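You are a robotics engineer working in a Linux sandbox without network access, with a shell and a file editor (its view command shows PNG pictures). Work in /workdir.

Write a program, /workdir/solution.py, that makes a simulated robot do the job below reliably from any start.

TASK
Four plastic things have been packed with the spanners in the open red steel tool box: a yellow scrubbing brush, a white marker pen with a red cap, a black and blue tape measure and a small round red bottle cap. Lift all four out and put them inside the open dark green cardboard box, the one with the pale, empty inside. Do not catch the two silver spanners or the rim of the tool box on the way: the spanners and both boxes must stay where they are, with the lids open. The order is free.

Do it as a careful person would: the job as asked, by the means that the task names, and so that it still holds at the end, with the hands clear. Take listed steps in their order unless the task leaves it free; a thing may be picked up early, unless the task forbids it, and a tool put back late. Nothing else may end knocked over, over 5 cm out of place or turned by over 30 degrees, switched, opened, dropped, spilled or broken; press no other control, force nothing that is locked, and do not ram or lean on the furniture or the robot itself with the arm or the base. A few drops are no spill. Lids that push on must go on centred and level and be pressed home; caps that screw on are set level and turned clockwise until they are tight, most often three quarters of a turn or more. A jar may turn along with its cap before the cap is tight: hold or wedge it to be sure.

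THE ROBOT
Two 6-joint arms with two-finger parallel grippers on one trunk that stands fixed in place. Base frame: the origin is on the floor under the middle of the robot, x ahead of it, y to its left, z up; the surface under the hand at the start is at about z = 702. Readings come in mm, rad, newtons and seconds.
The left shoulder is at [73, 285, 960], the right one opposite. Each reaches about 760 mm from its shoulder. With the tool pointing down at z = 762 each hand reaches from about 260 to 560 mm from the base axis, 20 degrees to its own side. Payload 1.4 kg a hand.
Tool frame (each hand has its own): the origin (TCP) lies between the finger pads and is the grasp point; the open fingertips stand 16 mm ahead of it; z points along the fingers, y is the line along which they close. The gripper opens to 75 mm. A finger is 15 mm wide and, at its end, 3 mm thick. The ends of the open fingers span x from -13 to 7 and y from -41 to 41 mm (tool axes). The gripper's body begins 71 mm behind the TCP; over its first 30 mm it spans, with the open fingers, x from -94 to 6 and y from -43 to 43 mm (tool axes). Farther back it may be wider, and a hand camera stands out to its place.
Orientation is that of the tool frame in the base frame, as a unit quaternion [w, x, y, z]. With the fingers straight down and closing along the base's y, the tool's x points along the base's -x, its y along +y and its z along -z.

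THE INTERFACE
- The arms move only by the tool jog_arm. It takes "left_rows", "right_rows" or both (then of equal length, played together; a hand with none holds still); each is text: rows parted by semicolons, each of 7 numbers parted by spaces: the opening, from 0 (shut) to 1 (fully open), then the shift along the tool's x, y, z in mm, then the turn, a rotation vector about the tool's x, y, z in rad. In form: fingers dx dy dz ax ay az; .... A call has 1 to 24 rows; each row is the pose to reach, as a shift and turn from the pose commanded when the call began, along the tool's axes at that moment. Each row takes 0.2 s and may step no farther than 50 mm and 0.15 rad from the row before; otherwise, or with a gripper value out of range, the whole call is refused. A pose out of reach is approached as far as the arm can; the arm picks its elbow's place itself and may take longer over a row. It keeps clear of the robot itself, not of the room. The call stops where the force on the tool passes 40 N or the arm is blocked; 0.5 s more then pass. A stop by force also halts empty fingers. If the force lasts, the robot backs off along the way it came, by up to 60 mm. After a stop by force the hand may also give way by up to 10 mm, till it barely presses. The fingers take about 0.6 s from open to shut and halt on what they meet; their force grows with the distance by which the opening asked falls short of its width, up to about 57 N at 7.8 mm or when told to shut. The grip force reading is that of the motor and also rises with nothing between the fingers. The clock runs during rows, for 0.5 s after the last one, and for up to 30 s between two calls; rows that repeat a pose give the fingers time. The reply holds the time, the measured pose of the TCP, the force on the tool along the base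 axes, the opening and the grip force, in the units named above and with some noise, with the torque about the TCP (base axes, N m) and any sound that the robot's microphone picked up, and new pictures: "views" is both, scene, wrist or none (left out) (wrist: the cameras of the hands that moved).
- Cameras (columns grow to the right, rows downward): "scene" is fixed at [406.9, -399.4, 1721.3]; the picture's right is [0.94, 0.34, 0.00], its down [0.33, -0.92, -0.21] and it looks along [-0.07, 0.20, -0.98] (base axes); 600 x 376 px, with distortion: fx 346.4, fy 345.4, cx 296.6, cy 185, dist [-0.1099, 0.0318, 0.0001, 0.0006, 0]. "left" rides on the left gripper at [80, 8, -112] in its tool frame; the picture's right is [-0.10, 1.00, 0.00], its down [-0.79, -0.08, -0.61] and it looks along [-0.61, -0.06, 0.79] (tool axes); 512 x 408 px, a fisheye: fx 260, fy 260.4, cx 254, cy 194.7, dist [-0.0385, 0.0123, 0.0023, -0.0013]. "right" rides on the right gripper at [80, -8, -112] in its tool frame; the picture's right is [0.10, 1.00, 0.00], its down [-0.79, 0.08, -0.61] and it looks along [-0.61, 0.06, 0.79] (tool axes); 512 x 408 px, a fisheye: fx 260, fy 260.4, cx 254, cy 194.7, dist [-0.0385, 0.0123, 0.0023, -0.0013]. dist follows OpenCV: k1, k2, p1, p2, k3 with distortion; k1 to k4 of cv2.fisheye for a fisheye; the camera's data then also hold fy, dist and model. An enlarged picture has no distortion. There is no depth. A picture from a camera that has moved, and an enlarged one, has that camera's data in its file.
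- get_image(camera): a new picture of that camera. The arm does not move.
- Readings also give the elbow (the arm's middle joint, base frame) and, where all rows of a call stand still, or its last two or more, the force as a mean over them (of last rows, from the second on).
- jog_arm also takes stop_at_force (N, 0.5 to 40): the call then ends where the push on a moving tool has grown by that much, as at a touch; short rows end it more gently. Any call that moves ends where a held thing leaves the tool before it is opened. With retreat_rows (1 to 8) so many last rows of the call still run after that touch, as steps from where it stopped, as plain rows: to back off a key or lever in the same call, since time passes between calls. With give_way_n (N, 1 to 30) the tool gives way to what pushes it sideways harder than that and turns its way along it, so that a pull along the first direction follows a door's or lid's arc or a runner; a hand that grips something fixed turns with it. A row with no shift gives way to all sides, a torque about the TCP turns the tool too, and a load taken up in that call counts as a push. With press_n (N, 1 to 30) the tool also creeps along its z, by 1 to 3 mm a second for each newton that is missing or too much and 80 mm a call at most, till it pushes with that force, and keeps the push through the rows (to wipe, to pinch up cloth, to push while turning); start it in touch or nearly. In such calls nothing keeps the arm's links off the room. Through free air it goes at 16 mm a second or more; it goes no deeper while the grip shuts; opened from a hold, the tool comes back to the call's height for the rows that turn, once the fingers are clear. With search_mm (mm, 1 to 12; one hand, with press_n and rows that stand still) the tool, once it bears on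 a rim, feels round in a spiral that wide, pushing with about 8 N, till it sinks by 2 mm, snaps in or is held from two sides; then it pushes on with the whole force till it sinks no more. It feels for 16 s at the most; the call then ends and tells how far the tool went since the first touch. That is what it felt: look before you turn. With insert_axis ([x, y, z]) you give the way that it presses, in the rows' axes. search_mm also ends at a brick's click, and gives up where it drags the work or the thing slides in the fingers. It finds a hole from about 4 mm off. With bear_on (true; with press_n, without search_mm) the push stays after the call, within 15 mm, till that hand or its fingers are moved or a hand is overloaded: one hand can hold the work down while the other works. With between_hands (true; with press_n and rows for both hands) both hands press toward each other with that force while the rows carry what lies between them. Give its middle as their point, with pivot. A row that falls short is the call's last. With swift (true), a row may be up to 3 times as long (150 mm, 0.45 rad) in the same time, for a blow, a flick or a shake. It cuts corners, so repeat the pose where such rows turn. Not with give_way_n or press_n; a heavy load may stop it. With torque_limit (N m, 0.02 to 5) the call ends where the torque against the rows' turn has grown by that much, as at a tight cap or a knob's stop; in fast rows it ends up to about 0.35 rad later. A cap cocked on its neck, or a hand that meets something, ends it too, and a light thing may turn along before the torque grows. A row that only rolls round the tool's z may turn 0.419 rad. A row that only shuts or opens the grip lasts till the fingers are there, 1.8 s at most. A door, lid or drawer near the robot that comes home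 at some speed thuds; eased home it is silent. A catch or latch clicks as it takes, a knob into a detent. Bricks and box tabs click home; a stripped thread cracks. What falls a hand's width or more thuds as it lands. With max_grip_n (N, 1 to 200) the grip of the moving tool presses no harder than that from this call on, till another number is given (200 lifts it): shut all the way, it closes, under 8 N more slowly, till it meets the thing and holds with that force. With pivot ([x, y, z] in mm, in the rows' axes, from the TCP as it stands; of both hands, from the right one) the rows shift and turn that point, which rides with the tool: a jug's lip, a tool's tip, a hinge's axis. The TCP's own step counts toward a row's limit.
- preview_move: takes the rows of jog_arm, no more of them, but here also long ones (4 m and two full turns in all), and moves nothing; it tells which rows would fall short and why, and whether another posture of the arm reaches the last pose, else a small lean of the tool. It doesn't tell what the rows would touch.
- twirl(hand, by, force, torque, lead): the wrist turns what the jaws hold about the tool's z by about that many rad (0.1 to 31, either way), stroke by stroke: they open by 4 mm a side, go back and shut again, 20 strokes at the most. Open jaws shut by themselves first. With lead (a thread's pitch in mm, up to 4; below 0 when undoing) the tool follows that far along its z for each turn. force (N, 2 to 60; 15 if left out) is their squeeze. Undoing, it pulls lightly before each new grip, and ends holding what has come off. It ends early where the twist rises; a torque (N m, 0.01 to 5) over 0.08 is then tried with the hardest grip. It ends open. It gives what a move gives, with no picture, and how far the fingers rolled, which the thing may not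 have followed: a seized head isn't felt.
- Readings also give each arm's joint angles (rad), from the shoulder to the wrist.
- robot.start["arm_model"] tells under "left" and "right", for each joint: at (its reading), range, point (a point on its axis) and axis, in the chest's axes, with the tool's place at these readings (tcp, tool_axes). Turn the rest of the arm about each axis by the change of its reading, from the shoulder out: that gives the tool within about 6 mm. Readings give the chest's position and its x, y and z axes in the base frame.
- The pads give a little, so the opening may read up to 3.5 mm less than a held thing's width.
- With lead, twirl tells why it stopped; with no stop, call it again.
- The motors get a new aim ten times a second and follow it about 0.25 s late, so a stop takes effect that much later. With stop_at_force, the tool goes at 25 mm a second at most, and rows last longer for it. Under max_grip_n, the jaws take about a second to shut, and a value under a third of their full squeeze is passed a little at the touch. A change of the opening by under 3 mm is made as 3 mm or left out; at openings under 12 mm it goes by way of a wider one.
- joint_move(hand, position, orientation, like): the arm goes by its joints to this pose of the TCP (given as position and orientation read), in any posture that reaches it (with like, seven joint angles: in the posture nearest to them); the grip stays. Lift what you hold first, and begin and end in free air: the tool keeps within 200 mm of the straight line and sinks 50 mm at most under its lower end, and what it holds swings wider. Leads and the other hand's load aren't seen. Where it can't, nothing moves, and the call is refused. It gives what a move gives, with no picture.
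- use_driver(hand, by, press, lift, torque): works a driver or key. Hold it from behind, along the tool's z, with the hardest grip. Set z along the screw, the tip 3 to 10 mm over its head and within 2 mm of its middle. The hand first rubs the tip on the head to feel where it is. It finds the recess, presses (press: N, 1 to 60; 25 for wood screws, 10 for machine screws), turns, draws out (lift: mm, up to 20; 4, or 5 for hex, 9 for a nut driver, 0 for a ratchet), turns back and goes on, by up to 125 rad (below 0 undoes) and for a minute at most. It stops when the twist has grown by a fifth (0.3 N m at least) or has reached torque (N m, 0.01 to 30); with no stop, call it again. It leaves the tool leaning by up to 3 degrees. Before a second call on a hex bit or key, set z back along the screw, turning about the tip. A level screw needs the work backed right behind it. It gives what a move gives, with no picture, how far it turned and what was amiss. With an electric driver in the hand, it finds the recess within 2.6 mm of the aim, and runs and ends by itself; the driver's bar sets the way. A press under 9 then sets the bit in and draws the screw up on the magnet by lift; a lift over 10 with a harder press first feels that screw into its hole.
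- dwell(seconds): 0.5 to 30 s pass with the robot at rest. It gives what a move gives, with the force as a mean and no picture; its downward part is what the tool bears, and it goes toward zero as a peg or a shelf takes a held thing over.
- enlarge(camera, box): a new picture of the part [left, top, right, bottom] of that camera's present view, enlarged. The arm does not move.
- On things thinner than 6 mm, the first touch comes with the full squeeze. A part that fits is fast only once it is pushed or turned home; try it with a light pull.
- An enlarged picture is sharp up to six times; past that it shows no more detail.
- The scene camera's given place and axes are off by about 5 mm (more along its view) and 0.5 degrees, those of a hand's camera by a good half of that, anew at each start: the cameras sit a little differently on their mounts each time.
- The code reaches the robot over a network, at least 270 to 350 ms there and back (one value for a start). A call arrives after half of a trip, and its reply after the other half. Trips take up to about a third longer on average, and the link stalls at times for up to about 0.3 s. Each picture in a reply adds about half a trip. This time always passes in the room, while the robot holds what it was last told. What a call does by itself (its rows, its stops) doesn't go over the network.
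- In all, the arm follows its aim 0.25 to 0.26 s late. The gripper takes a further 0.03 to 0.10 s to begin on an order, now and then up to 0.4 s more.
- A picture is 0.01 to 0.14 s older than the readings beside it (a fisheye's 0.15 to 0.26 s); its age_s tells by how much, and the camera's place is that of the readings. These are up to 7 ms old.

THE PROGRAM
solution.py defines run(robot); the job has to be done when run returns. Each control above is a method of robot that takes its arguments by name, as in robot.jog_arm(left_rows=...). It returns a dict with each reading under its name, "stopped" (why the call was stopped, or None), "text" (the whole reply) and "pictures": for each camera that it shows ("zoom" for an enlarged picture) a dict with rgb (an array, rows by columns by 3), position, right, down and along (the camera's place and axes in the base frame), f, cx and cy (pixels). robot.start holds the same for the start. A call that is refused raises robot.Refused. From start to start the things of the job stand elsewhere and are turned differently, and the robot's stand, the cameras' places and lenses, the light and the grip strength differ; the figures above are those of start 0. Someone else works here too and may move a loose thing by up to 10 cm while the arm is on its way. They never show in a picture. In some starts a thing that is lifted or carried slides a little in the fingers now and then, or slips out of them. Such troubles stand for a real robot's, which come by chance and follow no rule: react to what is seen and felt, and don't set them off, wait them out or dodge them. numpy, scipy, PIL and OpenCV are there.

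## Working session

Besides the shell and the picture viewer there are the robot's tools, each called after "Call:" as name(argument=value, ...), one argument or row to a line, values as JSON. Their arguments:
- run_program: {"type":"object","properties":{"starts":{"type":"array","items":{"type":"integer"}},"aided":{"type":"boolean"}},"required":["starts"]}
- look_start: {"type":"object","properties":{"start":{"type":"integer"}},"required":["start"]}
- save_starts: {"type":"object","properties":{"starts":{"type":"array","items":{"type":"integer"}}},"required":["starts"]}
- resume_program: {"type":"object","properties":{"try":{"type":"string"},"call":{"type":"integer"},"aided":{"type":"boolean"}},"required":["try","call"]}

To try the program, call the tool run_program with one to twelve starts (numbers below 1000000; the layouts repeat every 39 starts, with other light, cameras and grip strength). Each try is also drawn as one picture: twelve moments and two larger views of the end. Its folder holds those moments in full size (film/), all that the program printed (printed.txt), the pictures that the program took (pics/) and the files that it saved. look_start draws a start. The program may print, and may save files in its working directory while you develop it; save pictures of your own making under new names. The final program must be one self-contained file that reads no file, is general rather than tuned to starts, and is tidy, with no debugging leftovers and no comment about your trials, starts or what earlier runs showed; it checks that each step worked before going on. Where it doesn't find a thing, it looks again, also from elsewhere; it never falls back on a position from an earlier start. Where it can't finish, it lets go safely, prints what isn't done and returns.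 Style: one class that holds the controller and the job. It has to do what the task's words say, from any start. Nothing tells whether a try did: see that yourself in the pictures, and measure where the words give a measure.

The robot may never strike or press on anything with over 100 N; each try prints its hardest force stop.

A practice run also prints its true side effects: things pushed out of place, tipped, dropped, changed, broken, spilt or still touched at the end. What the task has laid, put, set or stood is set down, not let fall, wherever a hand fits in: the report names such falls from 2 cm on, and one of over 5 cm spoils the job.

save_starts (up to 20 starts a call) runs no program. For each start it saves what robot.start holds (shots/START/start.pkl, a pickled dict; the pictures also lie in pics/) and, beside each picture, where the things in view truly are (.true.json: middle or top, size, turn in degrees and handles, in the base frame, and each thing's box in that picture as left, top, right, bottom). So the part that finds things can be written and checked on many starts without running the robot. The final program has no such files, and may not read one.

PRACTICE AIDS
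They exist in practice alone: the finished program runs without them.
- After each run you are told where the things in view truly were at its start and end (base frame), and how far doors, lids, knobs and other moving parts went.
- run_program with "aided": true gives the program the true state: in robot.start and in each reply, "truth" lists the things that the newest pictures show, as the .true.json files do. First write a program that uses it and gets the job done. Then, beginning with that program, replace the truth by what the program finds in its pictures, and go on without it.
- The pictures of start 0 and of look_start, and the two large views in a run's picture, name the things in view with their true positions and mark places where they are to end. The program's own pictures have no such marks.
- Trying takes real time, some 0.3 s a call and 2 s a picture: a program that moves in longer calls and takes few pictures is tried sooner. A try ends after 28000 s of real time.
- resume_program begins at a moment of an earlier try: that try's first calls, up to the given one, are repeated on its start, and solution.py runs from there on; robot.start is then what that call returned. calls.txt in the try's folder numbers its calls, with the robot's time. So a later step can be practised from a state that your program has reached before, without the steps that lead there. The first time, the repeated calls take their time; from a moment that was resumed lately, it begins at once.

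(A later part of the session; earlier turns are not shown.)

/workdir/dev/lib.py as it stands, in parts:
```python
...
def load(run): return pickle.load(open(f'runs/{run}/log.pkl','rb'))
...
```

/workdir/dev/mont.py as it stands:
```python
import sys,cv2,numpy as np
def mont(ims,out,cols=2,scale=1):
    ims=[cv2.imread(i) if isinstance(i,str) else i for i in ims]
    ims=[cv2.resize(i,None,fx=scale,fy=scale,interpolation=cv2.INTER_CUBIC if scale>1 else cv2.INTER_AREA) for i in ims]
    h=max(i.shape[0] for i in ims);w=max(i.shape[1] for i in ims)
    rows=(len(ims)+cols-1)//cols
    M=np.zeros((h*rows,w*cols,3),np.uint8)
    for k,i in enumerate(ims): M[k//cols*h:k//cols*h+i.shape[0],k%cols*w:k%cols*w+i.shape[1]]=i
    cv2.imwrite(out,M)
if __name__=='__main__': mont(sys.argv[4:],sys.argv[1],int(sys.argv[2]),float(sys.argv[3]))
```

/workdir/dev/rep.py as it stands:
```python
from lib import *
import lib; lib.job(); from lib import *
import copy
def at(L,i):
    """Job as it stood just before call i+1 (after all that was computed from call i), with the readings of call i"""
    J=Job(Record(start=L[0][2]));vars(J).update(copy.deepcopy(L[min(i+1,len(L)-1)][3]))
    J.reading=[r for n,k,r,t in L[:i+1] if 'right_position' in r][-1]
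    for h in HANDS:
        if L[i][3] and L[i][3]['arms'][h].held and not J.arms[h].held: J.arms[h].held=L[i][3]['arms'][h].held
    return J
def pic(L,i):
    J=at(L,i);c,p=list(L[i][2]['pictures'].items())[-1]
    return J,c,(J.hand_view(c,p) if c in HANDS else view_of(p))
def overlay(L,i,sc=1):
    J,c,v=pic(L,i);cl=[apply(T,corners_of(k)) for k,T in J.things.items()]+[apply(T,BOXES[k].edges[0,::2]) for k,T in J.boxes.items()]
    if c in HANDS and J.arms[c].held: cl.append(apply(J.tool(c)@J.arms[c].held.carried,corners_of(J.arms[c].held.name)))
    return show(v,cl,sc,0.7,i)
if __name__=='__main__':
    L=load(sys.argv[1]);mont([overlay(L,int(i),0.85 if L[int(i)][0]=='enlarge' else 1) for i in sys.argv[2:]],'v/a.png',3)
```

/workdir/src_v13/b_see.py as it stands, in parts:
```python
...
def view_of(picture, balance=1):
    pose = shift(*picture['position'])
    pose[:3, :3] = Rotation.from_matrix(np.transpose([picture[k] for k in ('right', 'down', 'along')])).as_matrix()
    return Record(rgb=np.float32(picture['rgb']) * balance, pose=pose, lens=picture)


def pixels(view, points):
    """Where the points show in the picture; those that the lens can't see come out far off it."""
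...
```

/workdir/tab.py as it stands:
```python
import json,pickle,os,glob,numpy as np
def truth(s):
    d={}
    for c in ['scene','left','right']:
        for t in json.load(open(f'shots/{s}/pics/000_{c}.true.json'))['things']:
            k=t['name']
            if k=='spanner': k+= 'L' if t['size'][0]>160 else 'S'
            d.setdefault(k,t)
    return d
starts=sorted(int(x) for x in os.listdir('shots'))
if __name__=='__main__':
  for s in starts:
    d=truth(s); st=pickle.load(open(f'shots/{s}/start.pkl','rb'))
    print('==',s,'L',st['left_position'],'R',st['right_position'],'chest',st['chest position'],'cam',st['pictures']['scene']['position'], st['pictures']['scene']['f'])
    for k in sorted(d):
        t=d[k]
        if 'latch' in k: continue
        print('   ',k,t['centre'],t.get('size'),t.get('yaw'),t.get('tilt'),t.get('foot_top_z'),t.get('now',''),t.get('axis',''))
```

View /workdir/v/montage.png

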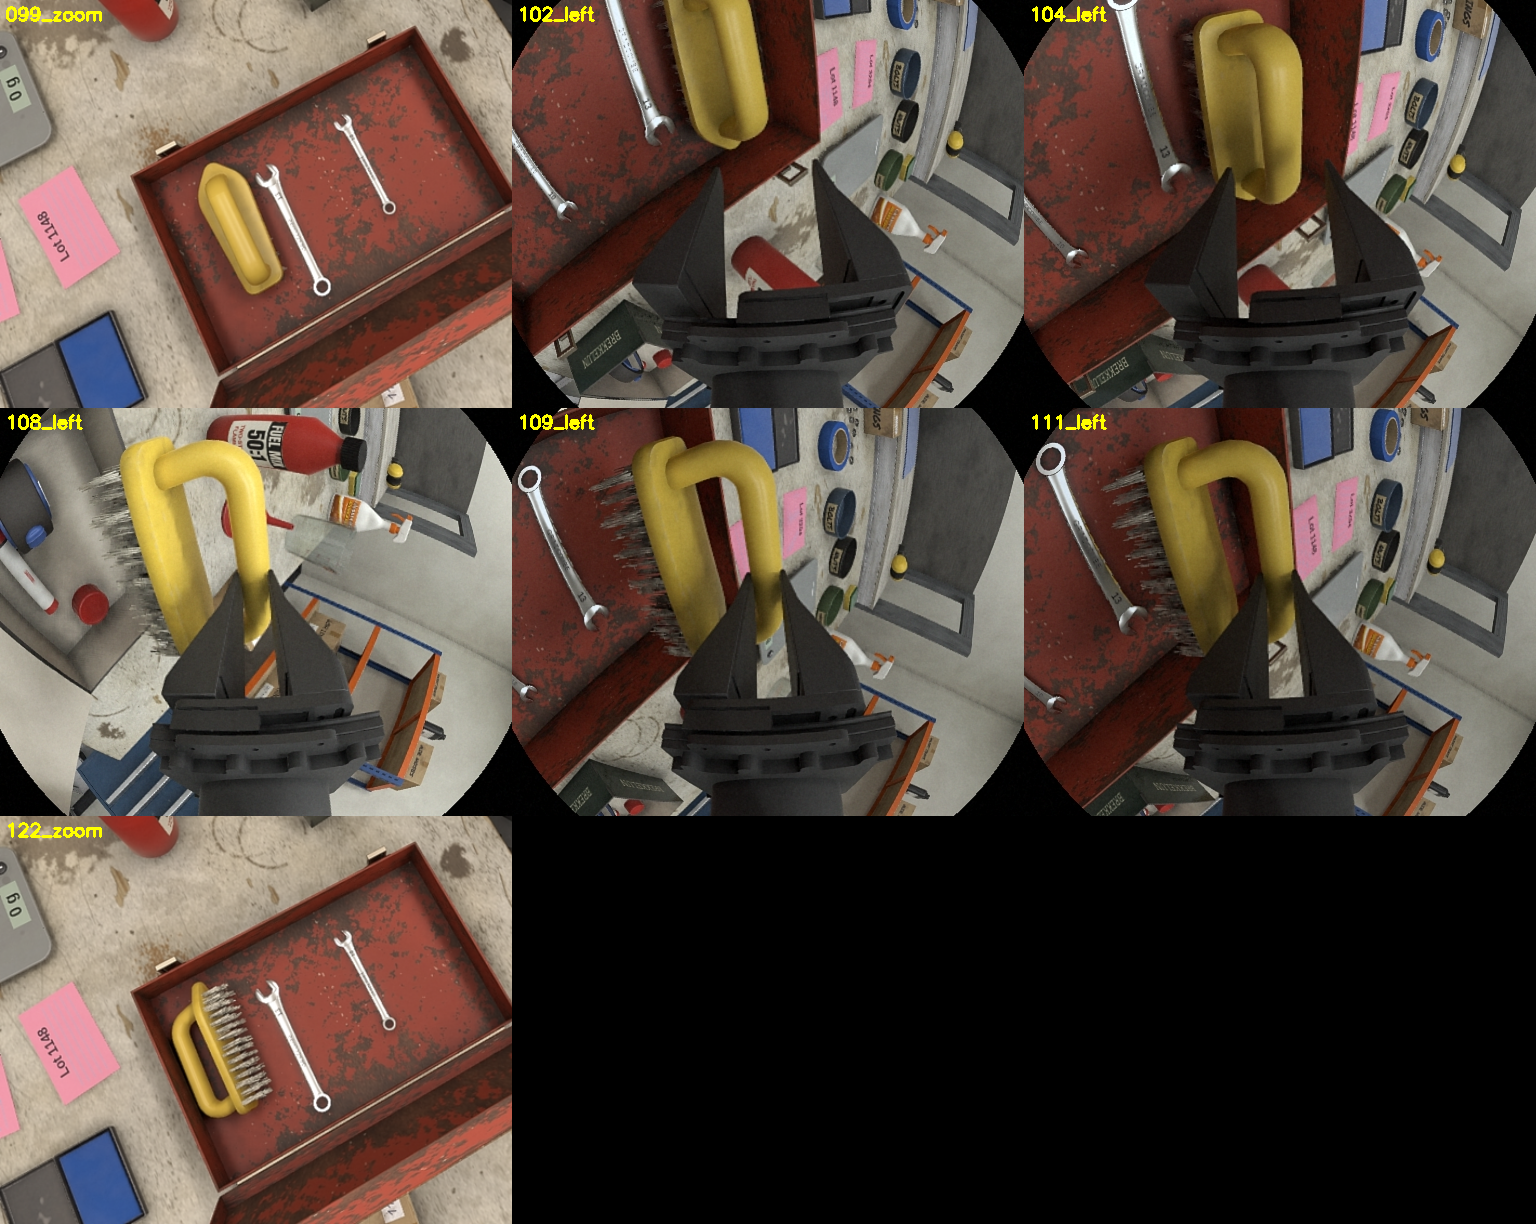

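```bash
cd /workdir && ls dev/*.py | tr '\n' ' '; echo; cat dev/build.py | head -80; sed -n 1,60p dev/t_shift.py; ls runs/040_start854713/pics/*.png | xargs -n1 basename | sed 's/.png//' | tr '\n' ' '
```

```text
dev/base.py dev/bench.py dev/build.py dev/calls.py dev/cam.py dev/capset.py dev/cardset.py dev/collect.py dev/drop.py dev/ed.py dev/fake.py dev/feas.py dev/feas2.py dev/final_1.py dev/final_2.py dev/final_3.py dev/final_4.py dev/hard.py dev/held.py dev/lastpic.py dev/lib.py dev/long.py dev/mont.py dev/odd.py dev/p1.py dev/p2.py dev/p3.py dev/reg0.py dev/rep.py dev/sum.py dev/t_33.py dev/t_alarm.py dev/t_bench.py dev/t_body.py dev/t_body2.py dev/t_bot.py dev/t_bot2.py dev/t_bot3.py dev/t_box.py dev/t_box2.py dev/t_boxes.py dev/t_cap.py dev/t_card.py dev/t_clue.py dev/t_clue2.py dev/t_clue3.py dev/t_drags.py dev/t_edge.py dev/t_elb.py dev/t_faces.py dev/t_fing.py dev/t_fing2.py dev/t_fing3.py dev/t_fit.py dev/t_flat.py dev/t_flat2.py dev/t_flat3.py dev/t_flat4.py dev/t_flip.py dev/t_gap.py dev/t_grasp.py dev/t_hard.py dev/t_holds.py dev/t_hunt.py dev/t_inhand.py dev/t_long.py dev/t_lying.py dev/t_lying2.py dev/t_lying3.py dev/t_lying4.py dev/t_lying5.py dev/t_montage.py dev/t_odds.py dev/t_pack.py dev/t_paths.py dev/t_plan.py dev/t_put.py dev/t_reg.py dev/t_route.py dev/t_rows.py dev/t_rp.py dev/t_s2.py dev/t_sheet.py dev/t_shift.py dev/t_shift_old.py dev/t_show.py dev/t_side.py dev/t_slip.py dev/t_start.py dev/t_state.py dev/t_swing.py dev/t_tape.py dev/t_text.py dev/t_topple.py dev/t_topple2.py dev/t_trace.py dev/t_vis.py dev/t_why.py dev/t_x.py dev/t_yaw.py dev/unused.py dev/wire.py dev/wrap.py dev/zooms.py 
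"""python dev/build.py dev|final"""
import sys,glob,re
src=''.join(open(f).read() for f in sorted(glob.glob('/workdir/src/*.py')))
if sys.argv[1]=='final':
    src=re.sub(r'^ *DEBUG\(.*\n','',src,flags=re.M)
else:
    src+=open('/workdir/dev/wrap.py').read()
open('/workdir/solution.py','w').write(src);compile(src,'s','exec');print(len(src.splitlines()),'lines')
"""offline: play the job's decisions on true layouts"""
from t_plan import *
from multiprocessing import Pool
def one(s):
    s,seed=s%1000,s//1000;RANDOM.bit_generator.state=np.random.default_rng(seed).bit_generator.state
    J=setup(s);out=[str(s)];t=time.time()
    def move(w,options=(),later=()):
        c=0;g=w.grasp;J.arms[g.hand].seen_at=g.q;p=J.place_of(J.things[g.name]);J.things[g.name]=w.thing
        z=level_of(g.name,w.thing)-FLOOR;roll=abs(np.arcsin(w.tool[2,1]))/DEG
        S=J.surroundings(None,(g.name,))[1:];gp=gaps([(w.thing[None],filling_of(g.name))],S)[0,0]
        gs=[min([x for x,s in zip(gp,S) if s.tag==tag],default=60) for tag in ('card','packed')]
        out.append(f'| {"clash " if c>100 else ""}{g.name[:4]} {g.hand[0]}{g.hold.width:.0f} {g.cost:.0f}+{w.cost-g.cost:.0f}'+(f' r{roll:.0f}' if roll>9 else '')+(' RELAY' if J.place_of(w.thing)=='steel' else ' REPACK' if p=='card' else f' [{gs[0]:.0f},{gs[1]:.0f}]' if g.name=='brush' else '')+(f' RISE{z:.0f}' if z>1 else ''))
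    def drag(w):
        out.append(f'| drag {w.name[:4]} {w.hand[0]} {w.cost:.0f}>{w.after:.0f}');J.things[w.name]=w.thing
    J.move,J.drag=move,drag
    while not all(J.tries[n]>=8 for n in J.left_over()): J.advance()
    return ' '.join(out+['LEFT '+str(J.left_over()) if J.left_over() else '',f'{time.time()-t:.0f}s'])
with Pool(2) as p:
    for r in p.imap(one,[int(a) for a in sys.argv[1:]] or [s for s in starts if s<39 and s!=9]+[55]): print(r,flush=True)
000_left 000_right 000_scene 005_scene 006_zoom 007_zoom 009_left 012_left 013_left 015_right 020_right 025_right 026_right 033_right 035_right 043_scene 044_zoom 045_zoom 048_left 049_left 058_scene 059_zoom 060_zoom 065_right 066_right 072_right 073_right 082_scene 083_zoom 084_zoom 088_right 089_right 093_right 095_scene 096_zoom 097_zoom 101_right 102_right 109_scene 110_zoom 111_zoom 112_zoom 113_right 115_left 118_left 119_left 127_scene 128_zoom 129_zoom 132_left 135_scene 136_zoom 137_zoom 140_left 141_left 148_scene 149_zoom 150_zoom 153_left 154_left 162_scene 163_zoom 164_zoom 168_right 171_scene 172_zoom 173_zoom 177_right 178_right 184_scene 185_zoom 186_zoom 190_right 191_right 195_right 196_right 202_scene 203_zoom 204_zoom 206_left 208_left 218_scene 219_zoom 220_zoom 224_right 225_right 230_right 233_scene 234_zoom 235_zoom 238_left 239_left 248_scene 249_zoom 250_zoom 251_zoom 252_right 253_right 258_left 259_left 264_scene 265_zoom 266_zoom 269_left 272_scene 273_zoom 274_zoom 277_left 278_left 287_scene 288_zoom 289_zoom 290_zoom 291_right 293_left 295_left 296_left 306_scene 307_zoom 308_zoom 309_zoom 311_left 312_left 313_left 315_left 316_left 324_scene 325_zoom 326_zoom 329_left 330_left 335_scene 336_zoom 337_zoom 340_right 341_right 347_right 348_right 356_scene 357_zoom 358_zoom 359_scene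 360_zoom 361_zoom 362_zoom 363_right 364_right 367_scene 368_zoom 369_zoom 370_zoom 371_right 374_left 377_scene 378_zoom 379_zoom 380_zoom 381_right 383_left 
```

```bash
cd /workdir && cat > dev/t_montage.py <<'EOF'
import sys, cv2, numpy as np
run = sys.argv[1]; W,H,C=384,306,4
ims = []
for n in sys.argv[2:]:
    im = cv2.imread(f'runs/{run}/pics/{n}.png')
    s = min(H / im.shape[0], W/im.shape[1])
    im = cv2.resize(im, None, fx=s, fy=s, interpolation=cv2.INTER_AREA)[:H,:W]
    im = np.pad(im, ((0,H-im.shape[0]),(0,W-im.shape[1]),(0,0)))
    cv2.putText(im, n, (5, 20), 0, 0.6, (0, 255, 255), 2)
    ims.append(im)
while len(ims) % C: ims.append(np.zeros_like(ims[0]))
cv2.imwrite('v/montage.png', np.vstack([np.hstack(ims[i:i+C]) for i in range(0, len(ims), C)]))
EOF
./py dev/t_montage.py 040_start854713 045_zoom 060_zoom 066_right 073_right 084_zoom 089_right 093_right 097_zoom 102_right 111_zoom 113_right 119_left 129_zoom 132_left 137_zoom 141_left; cat dev/wrap.py; sed -n 1,50p dev/t_plan.py
```

```text
import pickle, time, traceback, copy
np.set_printoptions(precision=1, suppress=True, linewidth=170)
_G = Record(job=None, rec=None)
def DEBUG(*a):
    with open('debug.txt', 'a') as f:
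        print(f'[{len(_G.rec.log) - 1} {_G.job.reading["time_s"]:.0f}s]', *[round(float(x), 2) if isinstance(x, (float, np.floating)) else x for x in a], file=f)
class Rec:
    def __init__(s, r): s.r = r; s.start = r.start; s.Refused = r.Refused; s.log = [('start', {}, r.start, None)]
    def __getattr__(s, n):
        def f(**k):
            J = _G.job
            state = copy.deepcopy({key: getattr(J, key) for key in ('boxes', 'things', 'bottles', 'arms')})
            rep = getattr(s.r, n)(**k); s.log.append((n, k, rep, state)); return rep
        return f
def run(robot):
    if set(robot.start.get('pictures') or {}) != {'scene', 'left', 'right'}:
        reps = {c: robot.get_image(camera=c) for c in ('scene', 'left', 'right')}
        st = dict(robot.dwell(seconds=0.5)); st['pictures'] = {c: r['pictures'][c] for c, r in reps.items()}
        class Resumed:
            start = st
            def __getattr__(s, n, r=robot): return getattr(r, n)
        robot = Resumed()
    R = _G.rec = Rec(robot); J = _G.job = Job(R); t0 = time.time(); c0 = time.process_time()
    def say(*a): DEBUG('PRINT', *a); __import__('builtins').print(*a)
    globals()['print'] = lambda *a, **k: __import__('builtins').print(*a, **k) if k else say(*a)
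    try:
        J.run()
    except Exception:
        say(traceback.format_exc()[-700:])
    finally:
        DEBUG('end real', round(time.time() - t0), 'cpu', round(time.process_time() - c0))
        pickle.dump(R.log, open('log.pkl', 'wb'))
from lib import *
import lib; lib.job(); from lib import *
from fake import Fake
def setup(s):
    F=Fake(s);J=Job(F);T=truth(s)
    J.boxes={'steel':P(T['red tool box']),'card':P(T['green brake pad box'])}
    rel={'bottle cap':(-120,-70),'tape measure':(-121,20),'short spanner':(-60,-10),'marker pen':(-10,-20),'long spanner':(55,17),'brush':(110,-17)}
    J.things={k:set_down(k,J.boxes['steel']@planar(*v,-np.pi/2),FLOOR) for k,v in rel.items()}
    J.bottles=[set_down('bottle',P(T['fuel bottle cap']),BENCH)] if 'fuel bottle cap' in T else []
    for h in HANDS:
        Tl=tool_pose(h,PARKED);F.r[h+'_position']=list(Tl[:3,3]);F.r[h+'_orientation']=list(np.roll(Rotation.from_matrix(Tl[:3,:3]).as_quat(),1));F.cmd[h]=Tl;J.arms[h].aim=PARKED.copy()
    J.reading=F.r
    return J
if __name__=='__main__':
  for s in list(map(int,sys.argv[1:])) or starts:
    if s==9: continue
    J=setup(s);t=time.time();r='';todo=list(TO_MOVE)
    for name in TO_MOVE:
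        todo.remove(name);o=J.options(name,J.things[name],'card')
        if not o: r+=f' | {name[:4]} none'; del J.things[name]; continue
        w=J.leave_room(o,todo)[0];g=w.grasp;J.arms[g.hand].seen_at=g.q;rel=inverse(J.boxes['card'])@w.thing
        r+=f' | {name[:4]} {g.hand[0]} {g.cost:.0f}+{w.cost-g.cost:.0f} ({rel[0,3]:.0f},{rel[1,3]:.0f})';J.things[name]=w.thing
    print(s,r,f'{time.time()-t:.0f}s',flush=True)
```

View /workdir/v/montage.png

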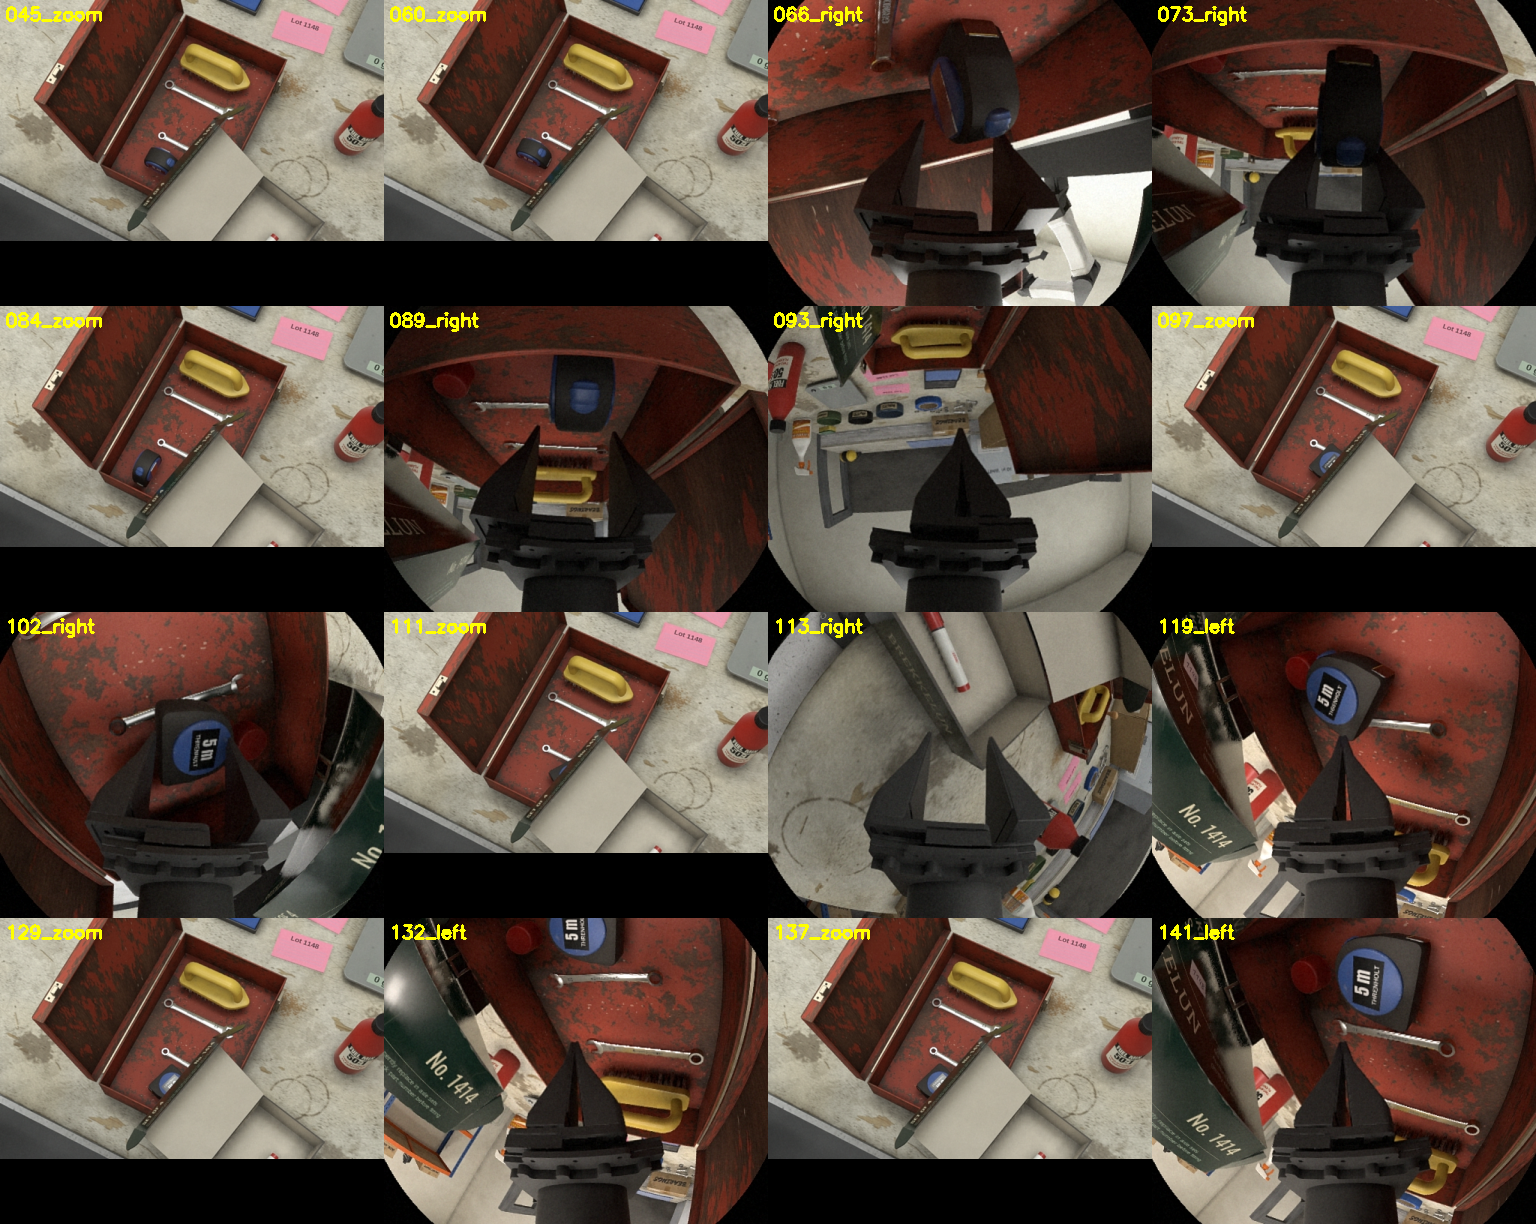

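```bash
cd /workdir && ./py dev/t_montage.py 040_start854713 150_zoom 168_right 178_right 186_zoom 196_right 208_left 220_zoom 225_right 235_zoom 253_right 259_left 266_zoom 278_left 289_zoom 296_left 313_left 316_left 330_left 341_right 348_right 364_right 374_left 383_left 379_zoom
```

```text
(no output)
```

View /workdir/v/montage.png

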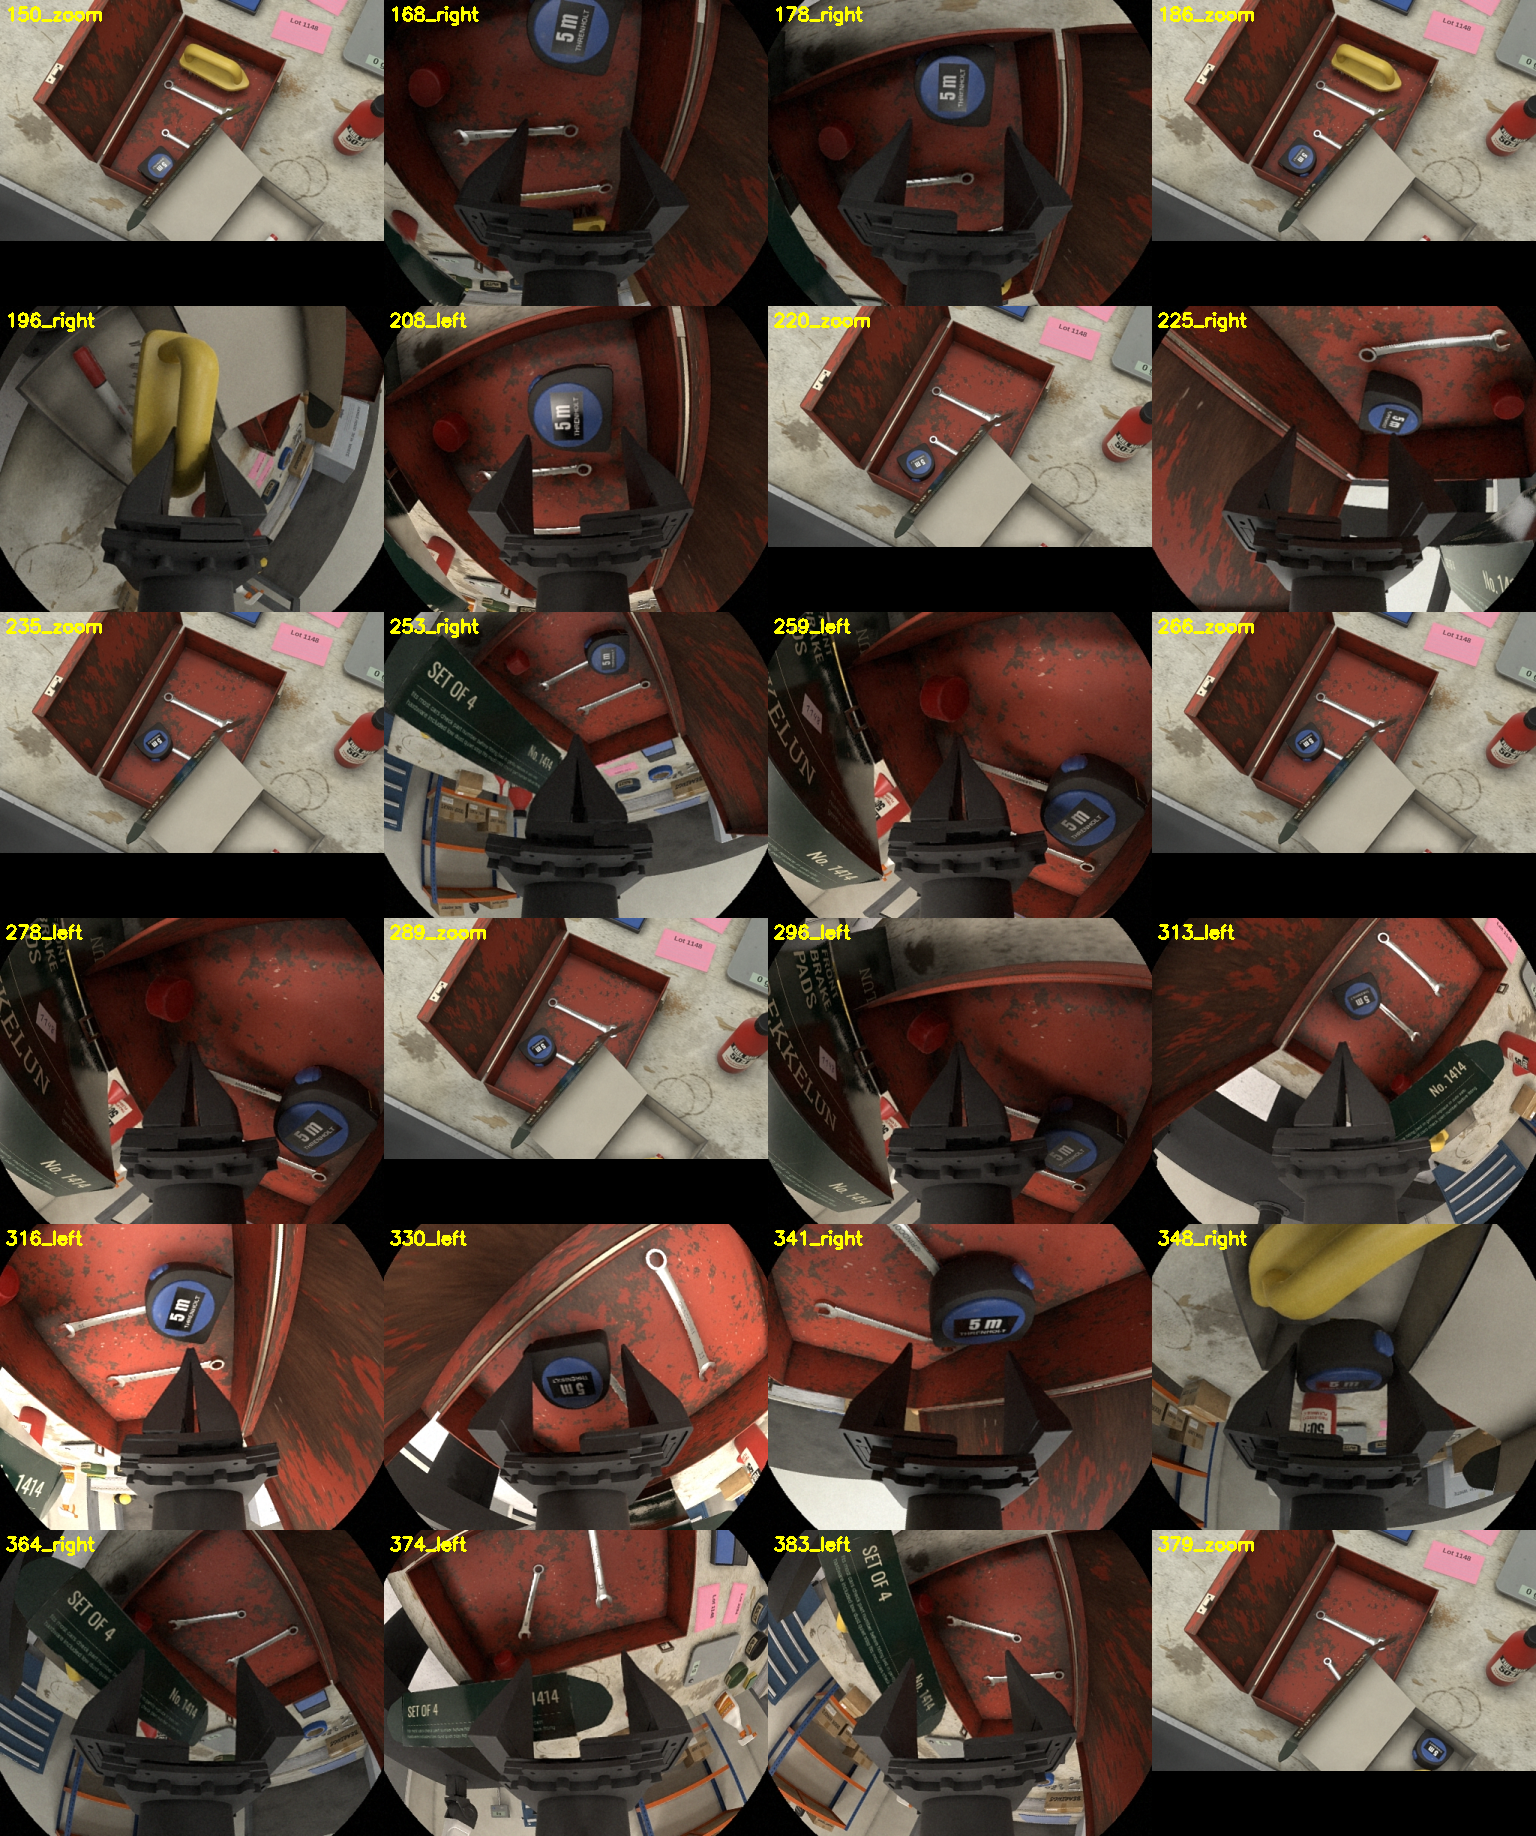

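```bash
cd /workdir && for r in runs/0{2[5-9],3[0-9],40}_*; do [ -f $r/printed.txt ] && sed 's/[0-9]\+/N/g; s/left\|right/H/g' $r/printed.txt; done | sort | uniq -c | sort -rn | cut -c1-170; echo; grep -l "does not see what" runs/*/printed.txt; echo; grep -l "off its path" runs/*/printed.txt; grep -n "DEBUG" src/e_look.py src/c_ctrl.py src/f_act.py | cut -c1-200; grep -E "^\[12[4-9] " runs/039_start15694/debug.txt | cut -c1-200
```

```text
     36 All four things are in the green box.
     21 Trouble: the H hand does not get to the tape measure
     18 grasp H N N.N roll N lean N
     18 Trouble: the H arm was stopped: stopped in row N (H hand): the held thing H the tool; the commanded pose is now the measured one
     18 Trouble: the H arm is N mm off its path
      9 lifted N.N [-N. -N.  N.  N.  N.]
      6 lifted N.N [-N. -N.  N. -N.  N.]
      5 shut N.N [ N. -N.  N.  N. -N.]
      5 Trouble: the marker pen is not where it was
      5 Trouble: the brush is not where it was
      4 Trouble: row N steps farther than a row can; nothing moved
      4 Not in the green box: tape measure
      4 N N.N N.N None [([N.N, N.N, N.N], -N.N, N)]
      4    dwell N.N N.N
      3 shut N.N [ N. -N.  N.  N.  N.]
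      3 shut N.N [ N.  N.  N.  N. -N.]
      3 Trouble: the H hand did not get hold of the tape measure
      2 shut N.N [ N. -N.  N. -N. -N.]
      2 pushed [N. N. N. N. N.] belief off [N.N N.N N. ] [-N.N, -N.N, N.N]
      2 pushed [N. N. N. N. N.] belief off [-N.N -N.   N. ] [-N.N, -N.N, N.N]
      2 lifted N.N [-N.  N.  N.  N.  N.]
      2 deeper [N.N, N.N, N.N] N.N N.N [-N.N, -N.N, N.N] None
      2 [{'name': 'tape measure', 'centre': [N.N, N.N, N.N], 'size': [N.N, N.N, N.N], 'yaw': -N.N, 'tilt': N, 'foot_top_z': [N.N, N.N]}]
      2 Trouble: the tape measure is not where it was
      2 Trouble: the bottle cap is not where it was
      2 Trouble: the H hand does not see what it should in front of it
      2 N [N.N, N.N, N.N] [N.N, N.N, N.N, N.N] N.N N.N [-N.N, -N.N, N.N] None [(None, None), (None, None), (None, None)]
      1 start [N.N, N.N, N.N] [N.N, N.N, N.N, N.N] N.N N.N [-N.N, -N.N, N.N] None [(None, None), (None, None), (None, None)]
      1 shut [N.N, N.N, N.N] N.N N.N [N.N, N.N, N.N] None
      1 shut [N.N, N.N, N.N] N.N N.N [-N.N, N.N, N.N] None
      1 shut N.N [N. N. N. N. N.]
      1 shut N.N [-N. -N.  N. -N. -N.]
      1 shut N.N [-N. -N.  N.  N. -N.]
      1 shut N.N [ N. -N.  N. -N.  N.]
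      1 shut N.N [ N.  N.  N. -N.  N.]
      1 pushed [N. N. N. N. N.] belief off [ N.N -N.N  N. ] [N.N, N.N, N.N]
      1 pushed [N. N. N. N. N.] belief off [ N.N -N.N  N. ] [-N.N, N.N, N.N]
      1 pushed [N. N. N. N. N.] belief off [ N.N -N.N  N. ] [-N.N, -N.N, N.N]
      1 pushed [-N. -N.  N.  N.  N.] belief off [  N.N -N.N   N. ] [-N.N, -N.N, N.N]
      1 pushed [ N. -N.  N.  N.  N.] belief off [-N.N -N.N  N. ] [-N.N, N.N, -N.N]
      1 pushed [ N. -N.  N.  N.  N.] belief off [-N.  -N.N  N. ] [-N.N, -N.N, N.N]
      1 open [N.N, N.N, N.N] [N.N, N.N, N.N, N.N] N.N N.N [-N.N, -N.N, N.N] None [(None, None), (None, None), (None, None)]
      1 lifted N.N [ N. -N.  N.  N.  N.]
      1 lift [N.N, N.N, N.N] N.N N.N [-N.N, N.N, -N.N] None
      1 lift [N.N, N.N, N.N] N.N N.N [-N.N, -N.N, -N.N] None
      1 dwell [N.N, N.N, N.N] N.N N.N [N.N, N.N, N.N] None
      1 dwell [N.N, N.N, N.N] N.N N.N [N.N, N.N, -N.N] None
      1 dwell [N.N, N.N, N.N] N.N N.N [-N.N, N.N, N.N] None
      1 dwell [N.N, N.N, N.N] N.N N.N [-N.N, N.N, -N.N] None
      1 down True pushed [N. N. N. N. N.] belief off [N.N N.N N. ] [-N.N, -N.N, N.N]
      1 down True pushed [N. N. N. N. N.] belief off [-N.N -N.   N. ] [-N.N, -N.N, N.N]
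      1 down True pushed [N. N. N. N. N.] belief off [-N.N  N.N  N. ] [N.N, N.N, N.N]
      1 down True pushed [N. N. N. N. N.] belief off [ N.N -N.N  N. ] [-N.N, -N.N, N.N]
      1 down True pushed [N. N. N. N. N.] belief off [ -N.N -N.N   N. ] [-N.N, -N.N, N.N]
      1 down True pushed [N. N. N. N. N.] belief off [  N.N -N.N   N. ] [N.N, N.N, N.N]
      1 down True pushed [-N. -N.  N. -N.  N.] belief off [-N.N -N.N  N. ] [-N.N, -N.N, N.N]
      1 down True pushed [ N. -N.  N.  N.  N.] belief off [-N.  -N.N  N. ] [N.N, N.N, N.N]
      1 before [([N.N, N.N, N.N], -N.N, N)]
      1 Trouble: there is no clear path for the H arm
      1 Trouble: the tape measure has slipped out of the hand
      1 Trouble: the bottle cap has slipped out of the hand
      1 Trouble: the H hand does not get to the brush
      1 Trouble: the H hand does not get to the bottle cap
      1 Not in the green box: tape measure, brush
      1 Not in the green box: brush
      1 Not in the green box: bottle cap
      1 N [N.N, N.N, N.N] [N.N, N.N, N.N, N.N] N.N N.N [N.N, N.N, -N.N] stopped in row N (H hand): the held thing H the tool; the commanded pose is now the measured one [
      1 N [N.N, N.N, N.N] [N.N, N.N, N.N, N.N] N.N N.N [N.N, N.N, -N.N] None [(None, None), (None, None), (None, None)]

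runs/039_start15694/printed.txt
runs/040_start35680/printed.txt

runs/008_start18/printed.txt
runs/008_start41/printed.txt
runs/009_start41/printed.txt
runs/011_start55/printed.txt
runs/012_start64/printed.txt
runs/016_start75/printed.txt
runs/018_start75/printed.txt
runs/023_start3911/printed.txt
runs/023_start3925/printed.txt
runs/025_start3924/printed.txt
runs/026_start3924/printed.txt
runs/027_start3924/printed.txt
runs/029_start3924/printed.txt
runs/030_start730581/printed.txt
runs/037_start11853/printed.txt
runs/037_start11923/printed.txt
runs/040_start854713/printed.txt
src/e_look.py:68:                DEBUG('register failed', step, len(points), agree.sum())
src/e_look.py:72:        DEBUG('register', agree.sum(), (self.tool(hand) - self.tool(hand, prior))[:3, 3])
src/e_look.py:81:        DEBUG('box', (seen - T)[:3, 3], share)
src/e_look.py:120:        DEBUG('load', best / [1, 1, DEG, DEG, DEG], judge(sheet, shape, tool @ carried(best))[2])
src/e_look.py:176:            DEBUG('map', name, guess is not old, T[:2, 3], yaw_of(T) / DEG, share)
src/e_look.py:208:            DEBUG('bottle', T[:2, 3], area)
src/e_look.py:227:                    DEBUG('found', name, place, T[:3, 3], yaw_of(T) / DEG, T[2, 2])
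src/e_look.py:296:        DEBUG('fingers', fingers[:3, 3], share)
src/f_act.py:45:        DEBUG('grip', name, self.opening(hand), miss)
src/f_act.py:65:        DEBUG('landing', tilt[3:] / DEG, cost)
src/f_act.py:81:        DEBUG('straight down', (tool_pose(hand, path[-1]) - tool_pose(hand, q))[2, 3] > 5)
src/f_act.py:88:        DEBUG('put', held.name, (self.tool(hand) - goal)[:3, 3], self.reading[hand + '_wrist_force'], self.opening(hand))
src/f_act.py:112:            DEBUG('move', grasp.name, hand, grasp.cost, way.cost, 'width', grasp.hold.width, 'to', way.thing[:3, 3])
src/f_act.py:128:        DEBUG('drag', name, hand, way.cost, way.after, (way.thing - before)[:2, 3], np.arccos(-way.tools[[0, -1], 2, 2]) / DEG)
src/f_act.py:203:            DEBUG(traceback.format_exc(-3) if not isinstance(trouble, RuntimeError) else '')
[125 590s] grip brush 22.3 [ 1.  -1.8  0.8]
[127 597s] register failed 2.5 14 13
[127 597s] PRINT Trouble: the left hand does not see what it should in front of it
[127 597s] 
[127 597s] landing [  0.   0. -10.] [37.6 23.6 17.9 17.6 17.5]
[128 606s] register 432 [-2.3 -1.8 -1.4]
[128 606s] load [  0.9  -0.9  -1.3  -2.2 -18.7] 0.96
[128 606s] landing [-19.5  -1.5  -4.3] [ 51.5  33.9  12.8  17.8 124.4]
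[129 609s] register 390 [ 1.5  1.1 -0.4]
[129 609s] load [ 0.7  0.6 -2.5  0.7 -3.2] 0.96
[129 609s] landing [-12.9  -1.9  -4.5] [55.3 61.8 36.9 13.9 14.6]
[129 609s] straight down True
```

```bash
cd /workdir && cat dev/lib.py; cat dev/t_swing.py | head -50; cat dev/ed.py; cat dev/fake.py
```

```text
import sys,time,pickle,glob,os; sys.path.insert(0,'dev'); sys.path.insert(0,'.')
from tab import truth,starts
from mont import mont
for f in ['a_geom','b_see']:
    if os.path.exists(f'src/{f}.py'): exec(compile(open(f'src/{f}.py').read(),f'src/{f}.py','exec'))
np.set_printoptions(precision=1,suppress=True,linewidth=170)
NM={'tape measure':'tape measure','marker pen':'marker pen','bottle cap':'lid','brush':'scrubbing brush','long spanner':'spannerL','short spanner':'spannerS'}
P=lambda t:planar(t['centre'][0],t['centre'][1],t['yaw']*DEG)
def start(s): return pickle.load(open(f'shots/{s}/start.pkl','rb'))
def load(run): return pickle.load(open(f'runs/{run}/log.pkl','rb'))
def xyy(T): return np.r_[T[:2,3],yaw_of(T)]
def diff(A,B): return np.r_[A[:2,3]-B[:2,3],((yaw_of(A)-yaw_of(B))/DEG+180)%360-180]
def show(view,clouds,sc=1.5,gam=0.75,label=''):
    im=cv2.resize(view.rgb[:,:,::-1],None,fx=sc,fy=sc,interpolation=cv2.INTER_CUBIC); im=(255*(np.clip(im,0,255)/255.)**gam).astype(np.uint8)
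    for c in clouds:
        for u in (pixels(view,c)+0.5)*sc-0.5: cv2.circle(im,np.int32(np.clip(u,-999,9999)*16),12,(255,255,0),-1,cv2.LINE_AA,4)
    cv2.putText(im,str(label),(3,14),0,0.5,(0,255,255),1)
    return im
S6=[0,1,2,8,18,22,26,28,29,33,34,37]
def pics(run):
    d={}
    for n,k,r,t in load(run):
        if r.get('pictures') and n!='start':
            for c,p in r['pictures'].items(): d[t if t!='park' else 'park'+c]=(p,r)
    return d
DEBUG=lambda *a:None
def job():
    src=''.join(open(f).read() for f in sorted(glob.glob('src/[c-z]_*.py')))
    exec(compile(src,'job','exec'),globals())
"""how the pen hangs in the first picture over the green box"""
from rep import *
import glob
from multiprocessing import Pool
def one(run):
    L=load(run);out=[];last=None
    for i in range(len(L)-1):
        n,k,r,st=L[i]
        if n!='jog_arm' or not k.get('views'): continue
        h='right' if 'right_rows' in k else 'left';held=st['arms'][h].held
        if not held or held.name!='marker pen' or r[h+'_opening']<10 or last==tuple(held.origin[:3,3]): continue
        last=tuple(held.origin[:3,3]);J=at(L,i);tool=J.tool(h);view=J.hand_view(h,r['pictures'][h])
        sheet=sheet_of(view,view.pose@shift(0,-30,170)@turn(0,np.pi),(130,170),2.0,hand_solids(tool,J.opening(h)))
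        shape=SHAPES[held.name];score=scorer(sheet,shape)
        x,z,a=grid((-6,0,6),(-3,2,7),np.arange(-90,91,5)*DEG)
        s=score(tool@shift(x,0,z)@turn(1,a)@held.carried);b=s.argmax()
        out.append((run,float(held.hold.point[0,0]),round(a[b]/DEG),round(float(s[b])),round(float(s[np.abs(a)<0.1].max()))))
    return out
runs=[f.split('/')[1] for p in ('016','018','021','022','037') for f in sorted(glob.glob(f'runs/{p}*/log.pkl'))]
with Pool(2) as p: R=sum(p.map(one,runs),[])
import collections
by=collections.defaultdict(list)
for r in R: by[r[1]].append(r[2])
for k,v in by.items(): print(k,len(v),v)
print([r for r in R if abs(r[2])>=15])
def sub(p,*pairs):
    p='/workdir/src/'+p.replace('.py','')+'.py';s=open(p).read()
    for a,b in zip(pairs[::2],pairs[1::2]):
        assert s.count(a)==1,(s.count(a),a)
        s=s.replace(a,b)
    open(p,'w').write(s)
def between(p,a,b,new):
    p='/workdir/src/'+p.replace('.py','')+'.py';s=open(p).read();i=s.index(a);j=s.index(b,i) if b else len(s)
    open(p,'w').write(s[:i]+new+s[j:])
"""kinematic stand-in for the robot (no pictures of its own)"""
from lib import *
import copy
class Fake:
    class Refused(Exception): pass
    def __init__(s,n):
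        s.start=start(n); s.start['truth']=[dict(t,name=t['name']) for t in truth(n).values()]; s.r=dict(s.start); s.cmd={}; s.calls=0; s.rows=0; s.trace=[]
        for h in HANDS:
            T=shift(*s.r[h+'_position']);T[:3,:3]=Rotation.from_quat(np.roll(s.r[h+'_orientation'],-1)).as_matrix();s.cmd[h]=T
        s.width=lambda h,o:o
    def jog_arm(s,**k):
        s.r=dict(s.r); s.calls+=1
        for h in HANDS:
            if h+'_rows' in k:
                rows=np.array([[float(v) for v in r.split()] for r in k[h+'_rows'].split(';')]); assert len(rows)<=24
                Ts=[s.cmd[h]]+[s.cmd[h]@pose_of(r[1:]) for r in rows]
                for a,b in zip(Ts[:-1],Ts[1:]):
                    t=twist_of(inverse(a)@b); assert np.linalg.norm(t[:3])<=50 and np.linalg.norm(t[3:])<=0.15,t
                s.cmd[h]=T=Ts[-1]; s.rows+=len(rows); s.trace.append((h,np.array(Ts)))
                s.r[h+'_position']=list(T[:3,3]); s.r[h+'_orientation']=list(np.roll(Rotation.from_matrix(T[:3,:3]).as_quat(),1)); s.r[h+'_opening']=s.width(h,rows[-1,0]*75)
                s.r['time_s']+=0.9+0.2*len(rows)
        return s.r
    def get_image(s,**k): return s.r
    def enlarge(s,**k): return s.r
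if __name__=='__main__':
    g={};exec(compile(open('solution.py').read(),'solution.py','exec'),g);os.chdir('/workdir')
    for n in map(int,sys.argv[1:]):
        F=Fake(n);os.chdir('/tmp');t=time.time();g['run'](F);os.chdir('/workdir');print(n,F.calls,F.rows,round(time.time()-t))
```

```bash
cd /workdir && cat > dev/t_crop.py <<'EOF'
import sys, cv2, numpy as np
run='040_start854713'
items=[('168_right',57,112),('208_left',85,168),('225_right',472,133),('239_left',0,0),('253_right',178,68),('258_left',0,0),('259_left',235,115),('269_left',0,0),('278_left',225,110),('291_right',0,0),('296_left',210,155),('364_right',190,120),('374_left',160,175),('383_left',205,105)]
import json
from lib import *
out=[]
for n,x,y in items:
    im=cv2.imread(f'runs/{run}/pics/{n}.png'); p=json.load(open(f'runs/{run}/pics/{n}.json')); p['rgb']=im[...,::-1]
    v=view_of(p)
    if not x: x,y=map(int,pixels(v,np.array([[350,-65,716.]]))[0])
    im=np.pad(im,((80,80),(80,80),(0,0)))[max(y,0)+20:max(y,0)+140,max(x,0)+20:max(x,0)+140]
    im=(255*(cv2.resize(im,(300,300),interpolation=cv2.INTER_CUBIC)/255.)**0.6).astype(np.uint8)
    cv2.putText(im,n,(5,20),0,0.6,(0,255,255),2);out.append(im)
while len(out)%5: out.append(out[0]*0)
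cv2.imwrite('v/montage.png',np.vstack([np.hstack(out[i:i+5]) for i in range(0,len(out),5)]))
EOF
cat py; ./py dev/t_crop.py; grep -n get_image runs/040_start854713/calls.txt | tr '\n' ';'
```

```text
#!/bin/bash
cd /workdir; OMP_NUM_THREADS=1 OPENBLAS_NUM_THREADS=1 PYTHONPATH=$PYTHONPATH:/workdir/dev exec python "$@"
3:3 20.7 s get_image;6:6 32.8 s get_image;10:10 76.2 s get_image;29:29 149.6 s get_image;41:41 215.2 s get_image;60:60 318.4 s get_image;71:71 376.4 s get_image;83:83 448.2 s get_image;99:99 504.9 s get_image;107:107 529.8 s get_image;119:119 567.5 s get_image;132:132 606.2 s get_image;140:140 653.2 s get_image;152:152 712.2 s get_image;169:169 798.3 s get_image;184:184 874.3 s get_image;198:198 953.4 s get_image;212:212 1026.2 s get_image;227:227 1113.9 s get_image;235:235 1164.0 s get_image;249:249 1232.3 s get_image;267:267 1325.2 s get_image;284:284 1410.3 s get_image;294:294 1486.4 s get_image;314:314 1579.0 s get_image;317:317 1610.9 s get_image;325:325 1665.2 s get_image;335:335 1731.0 s get_image;
```

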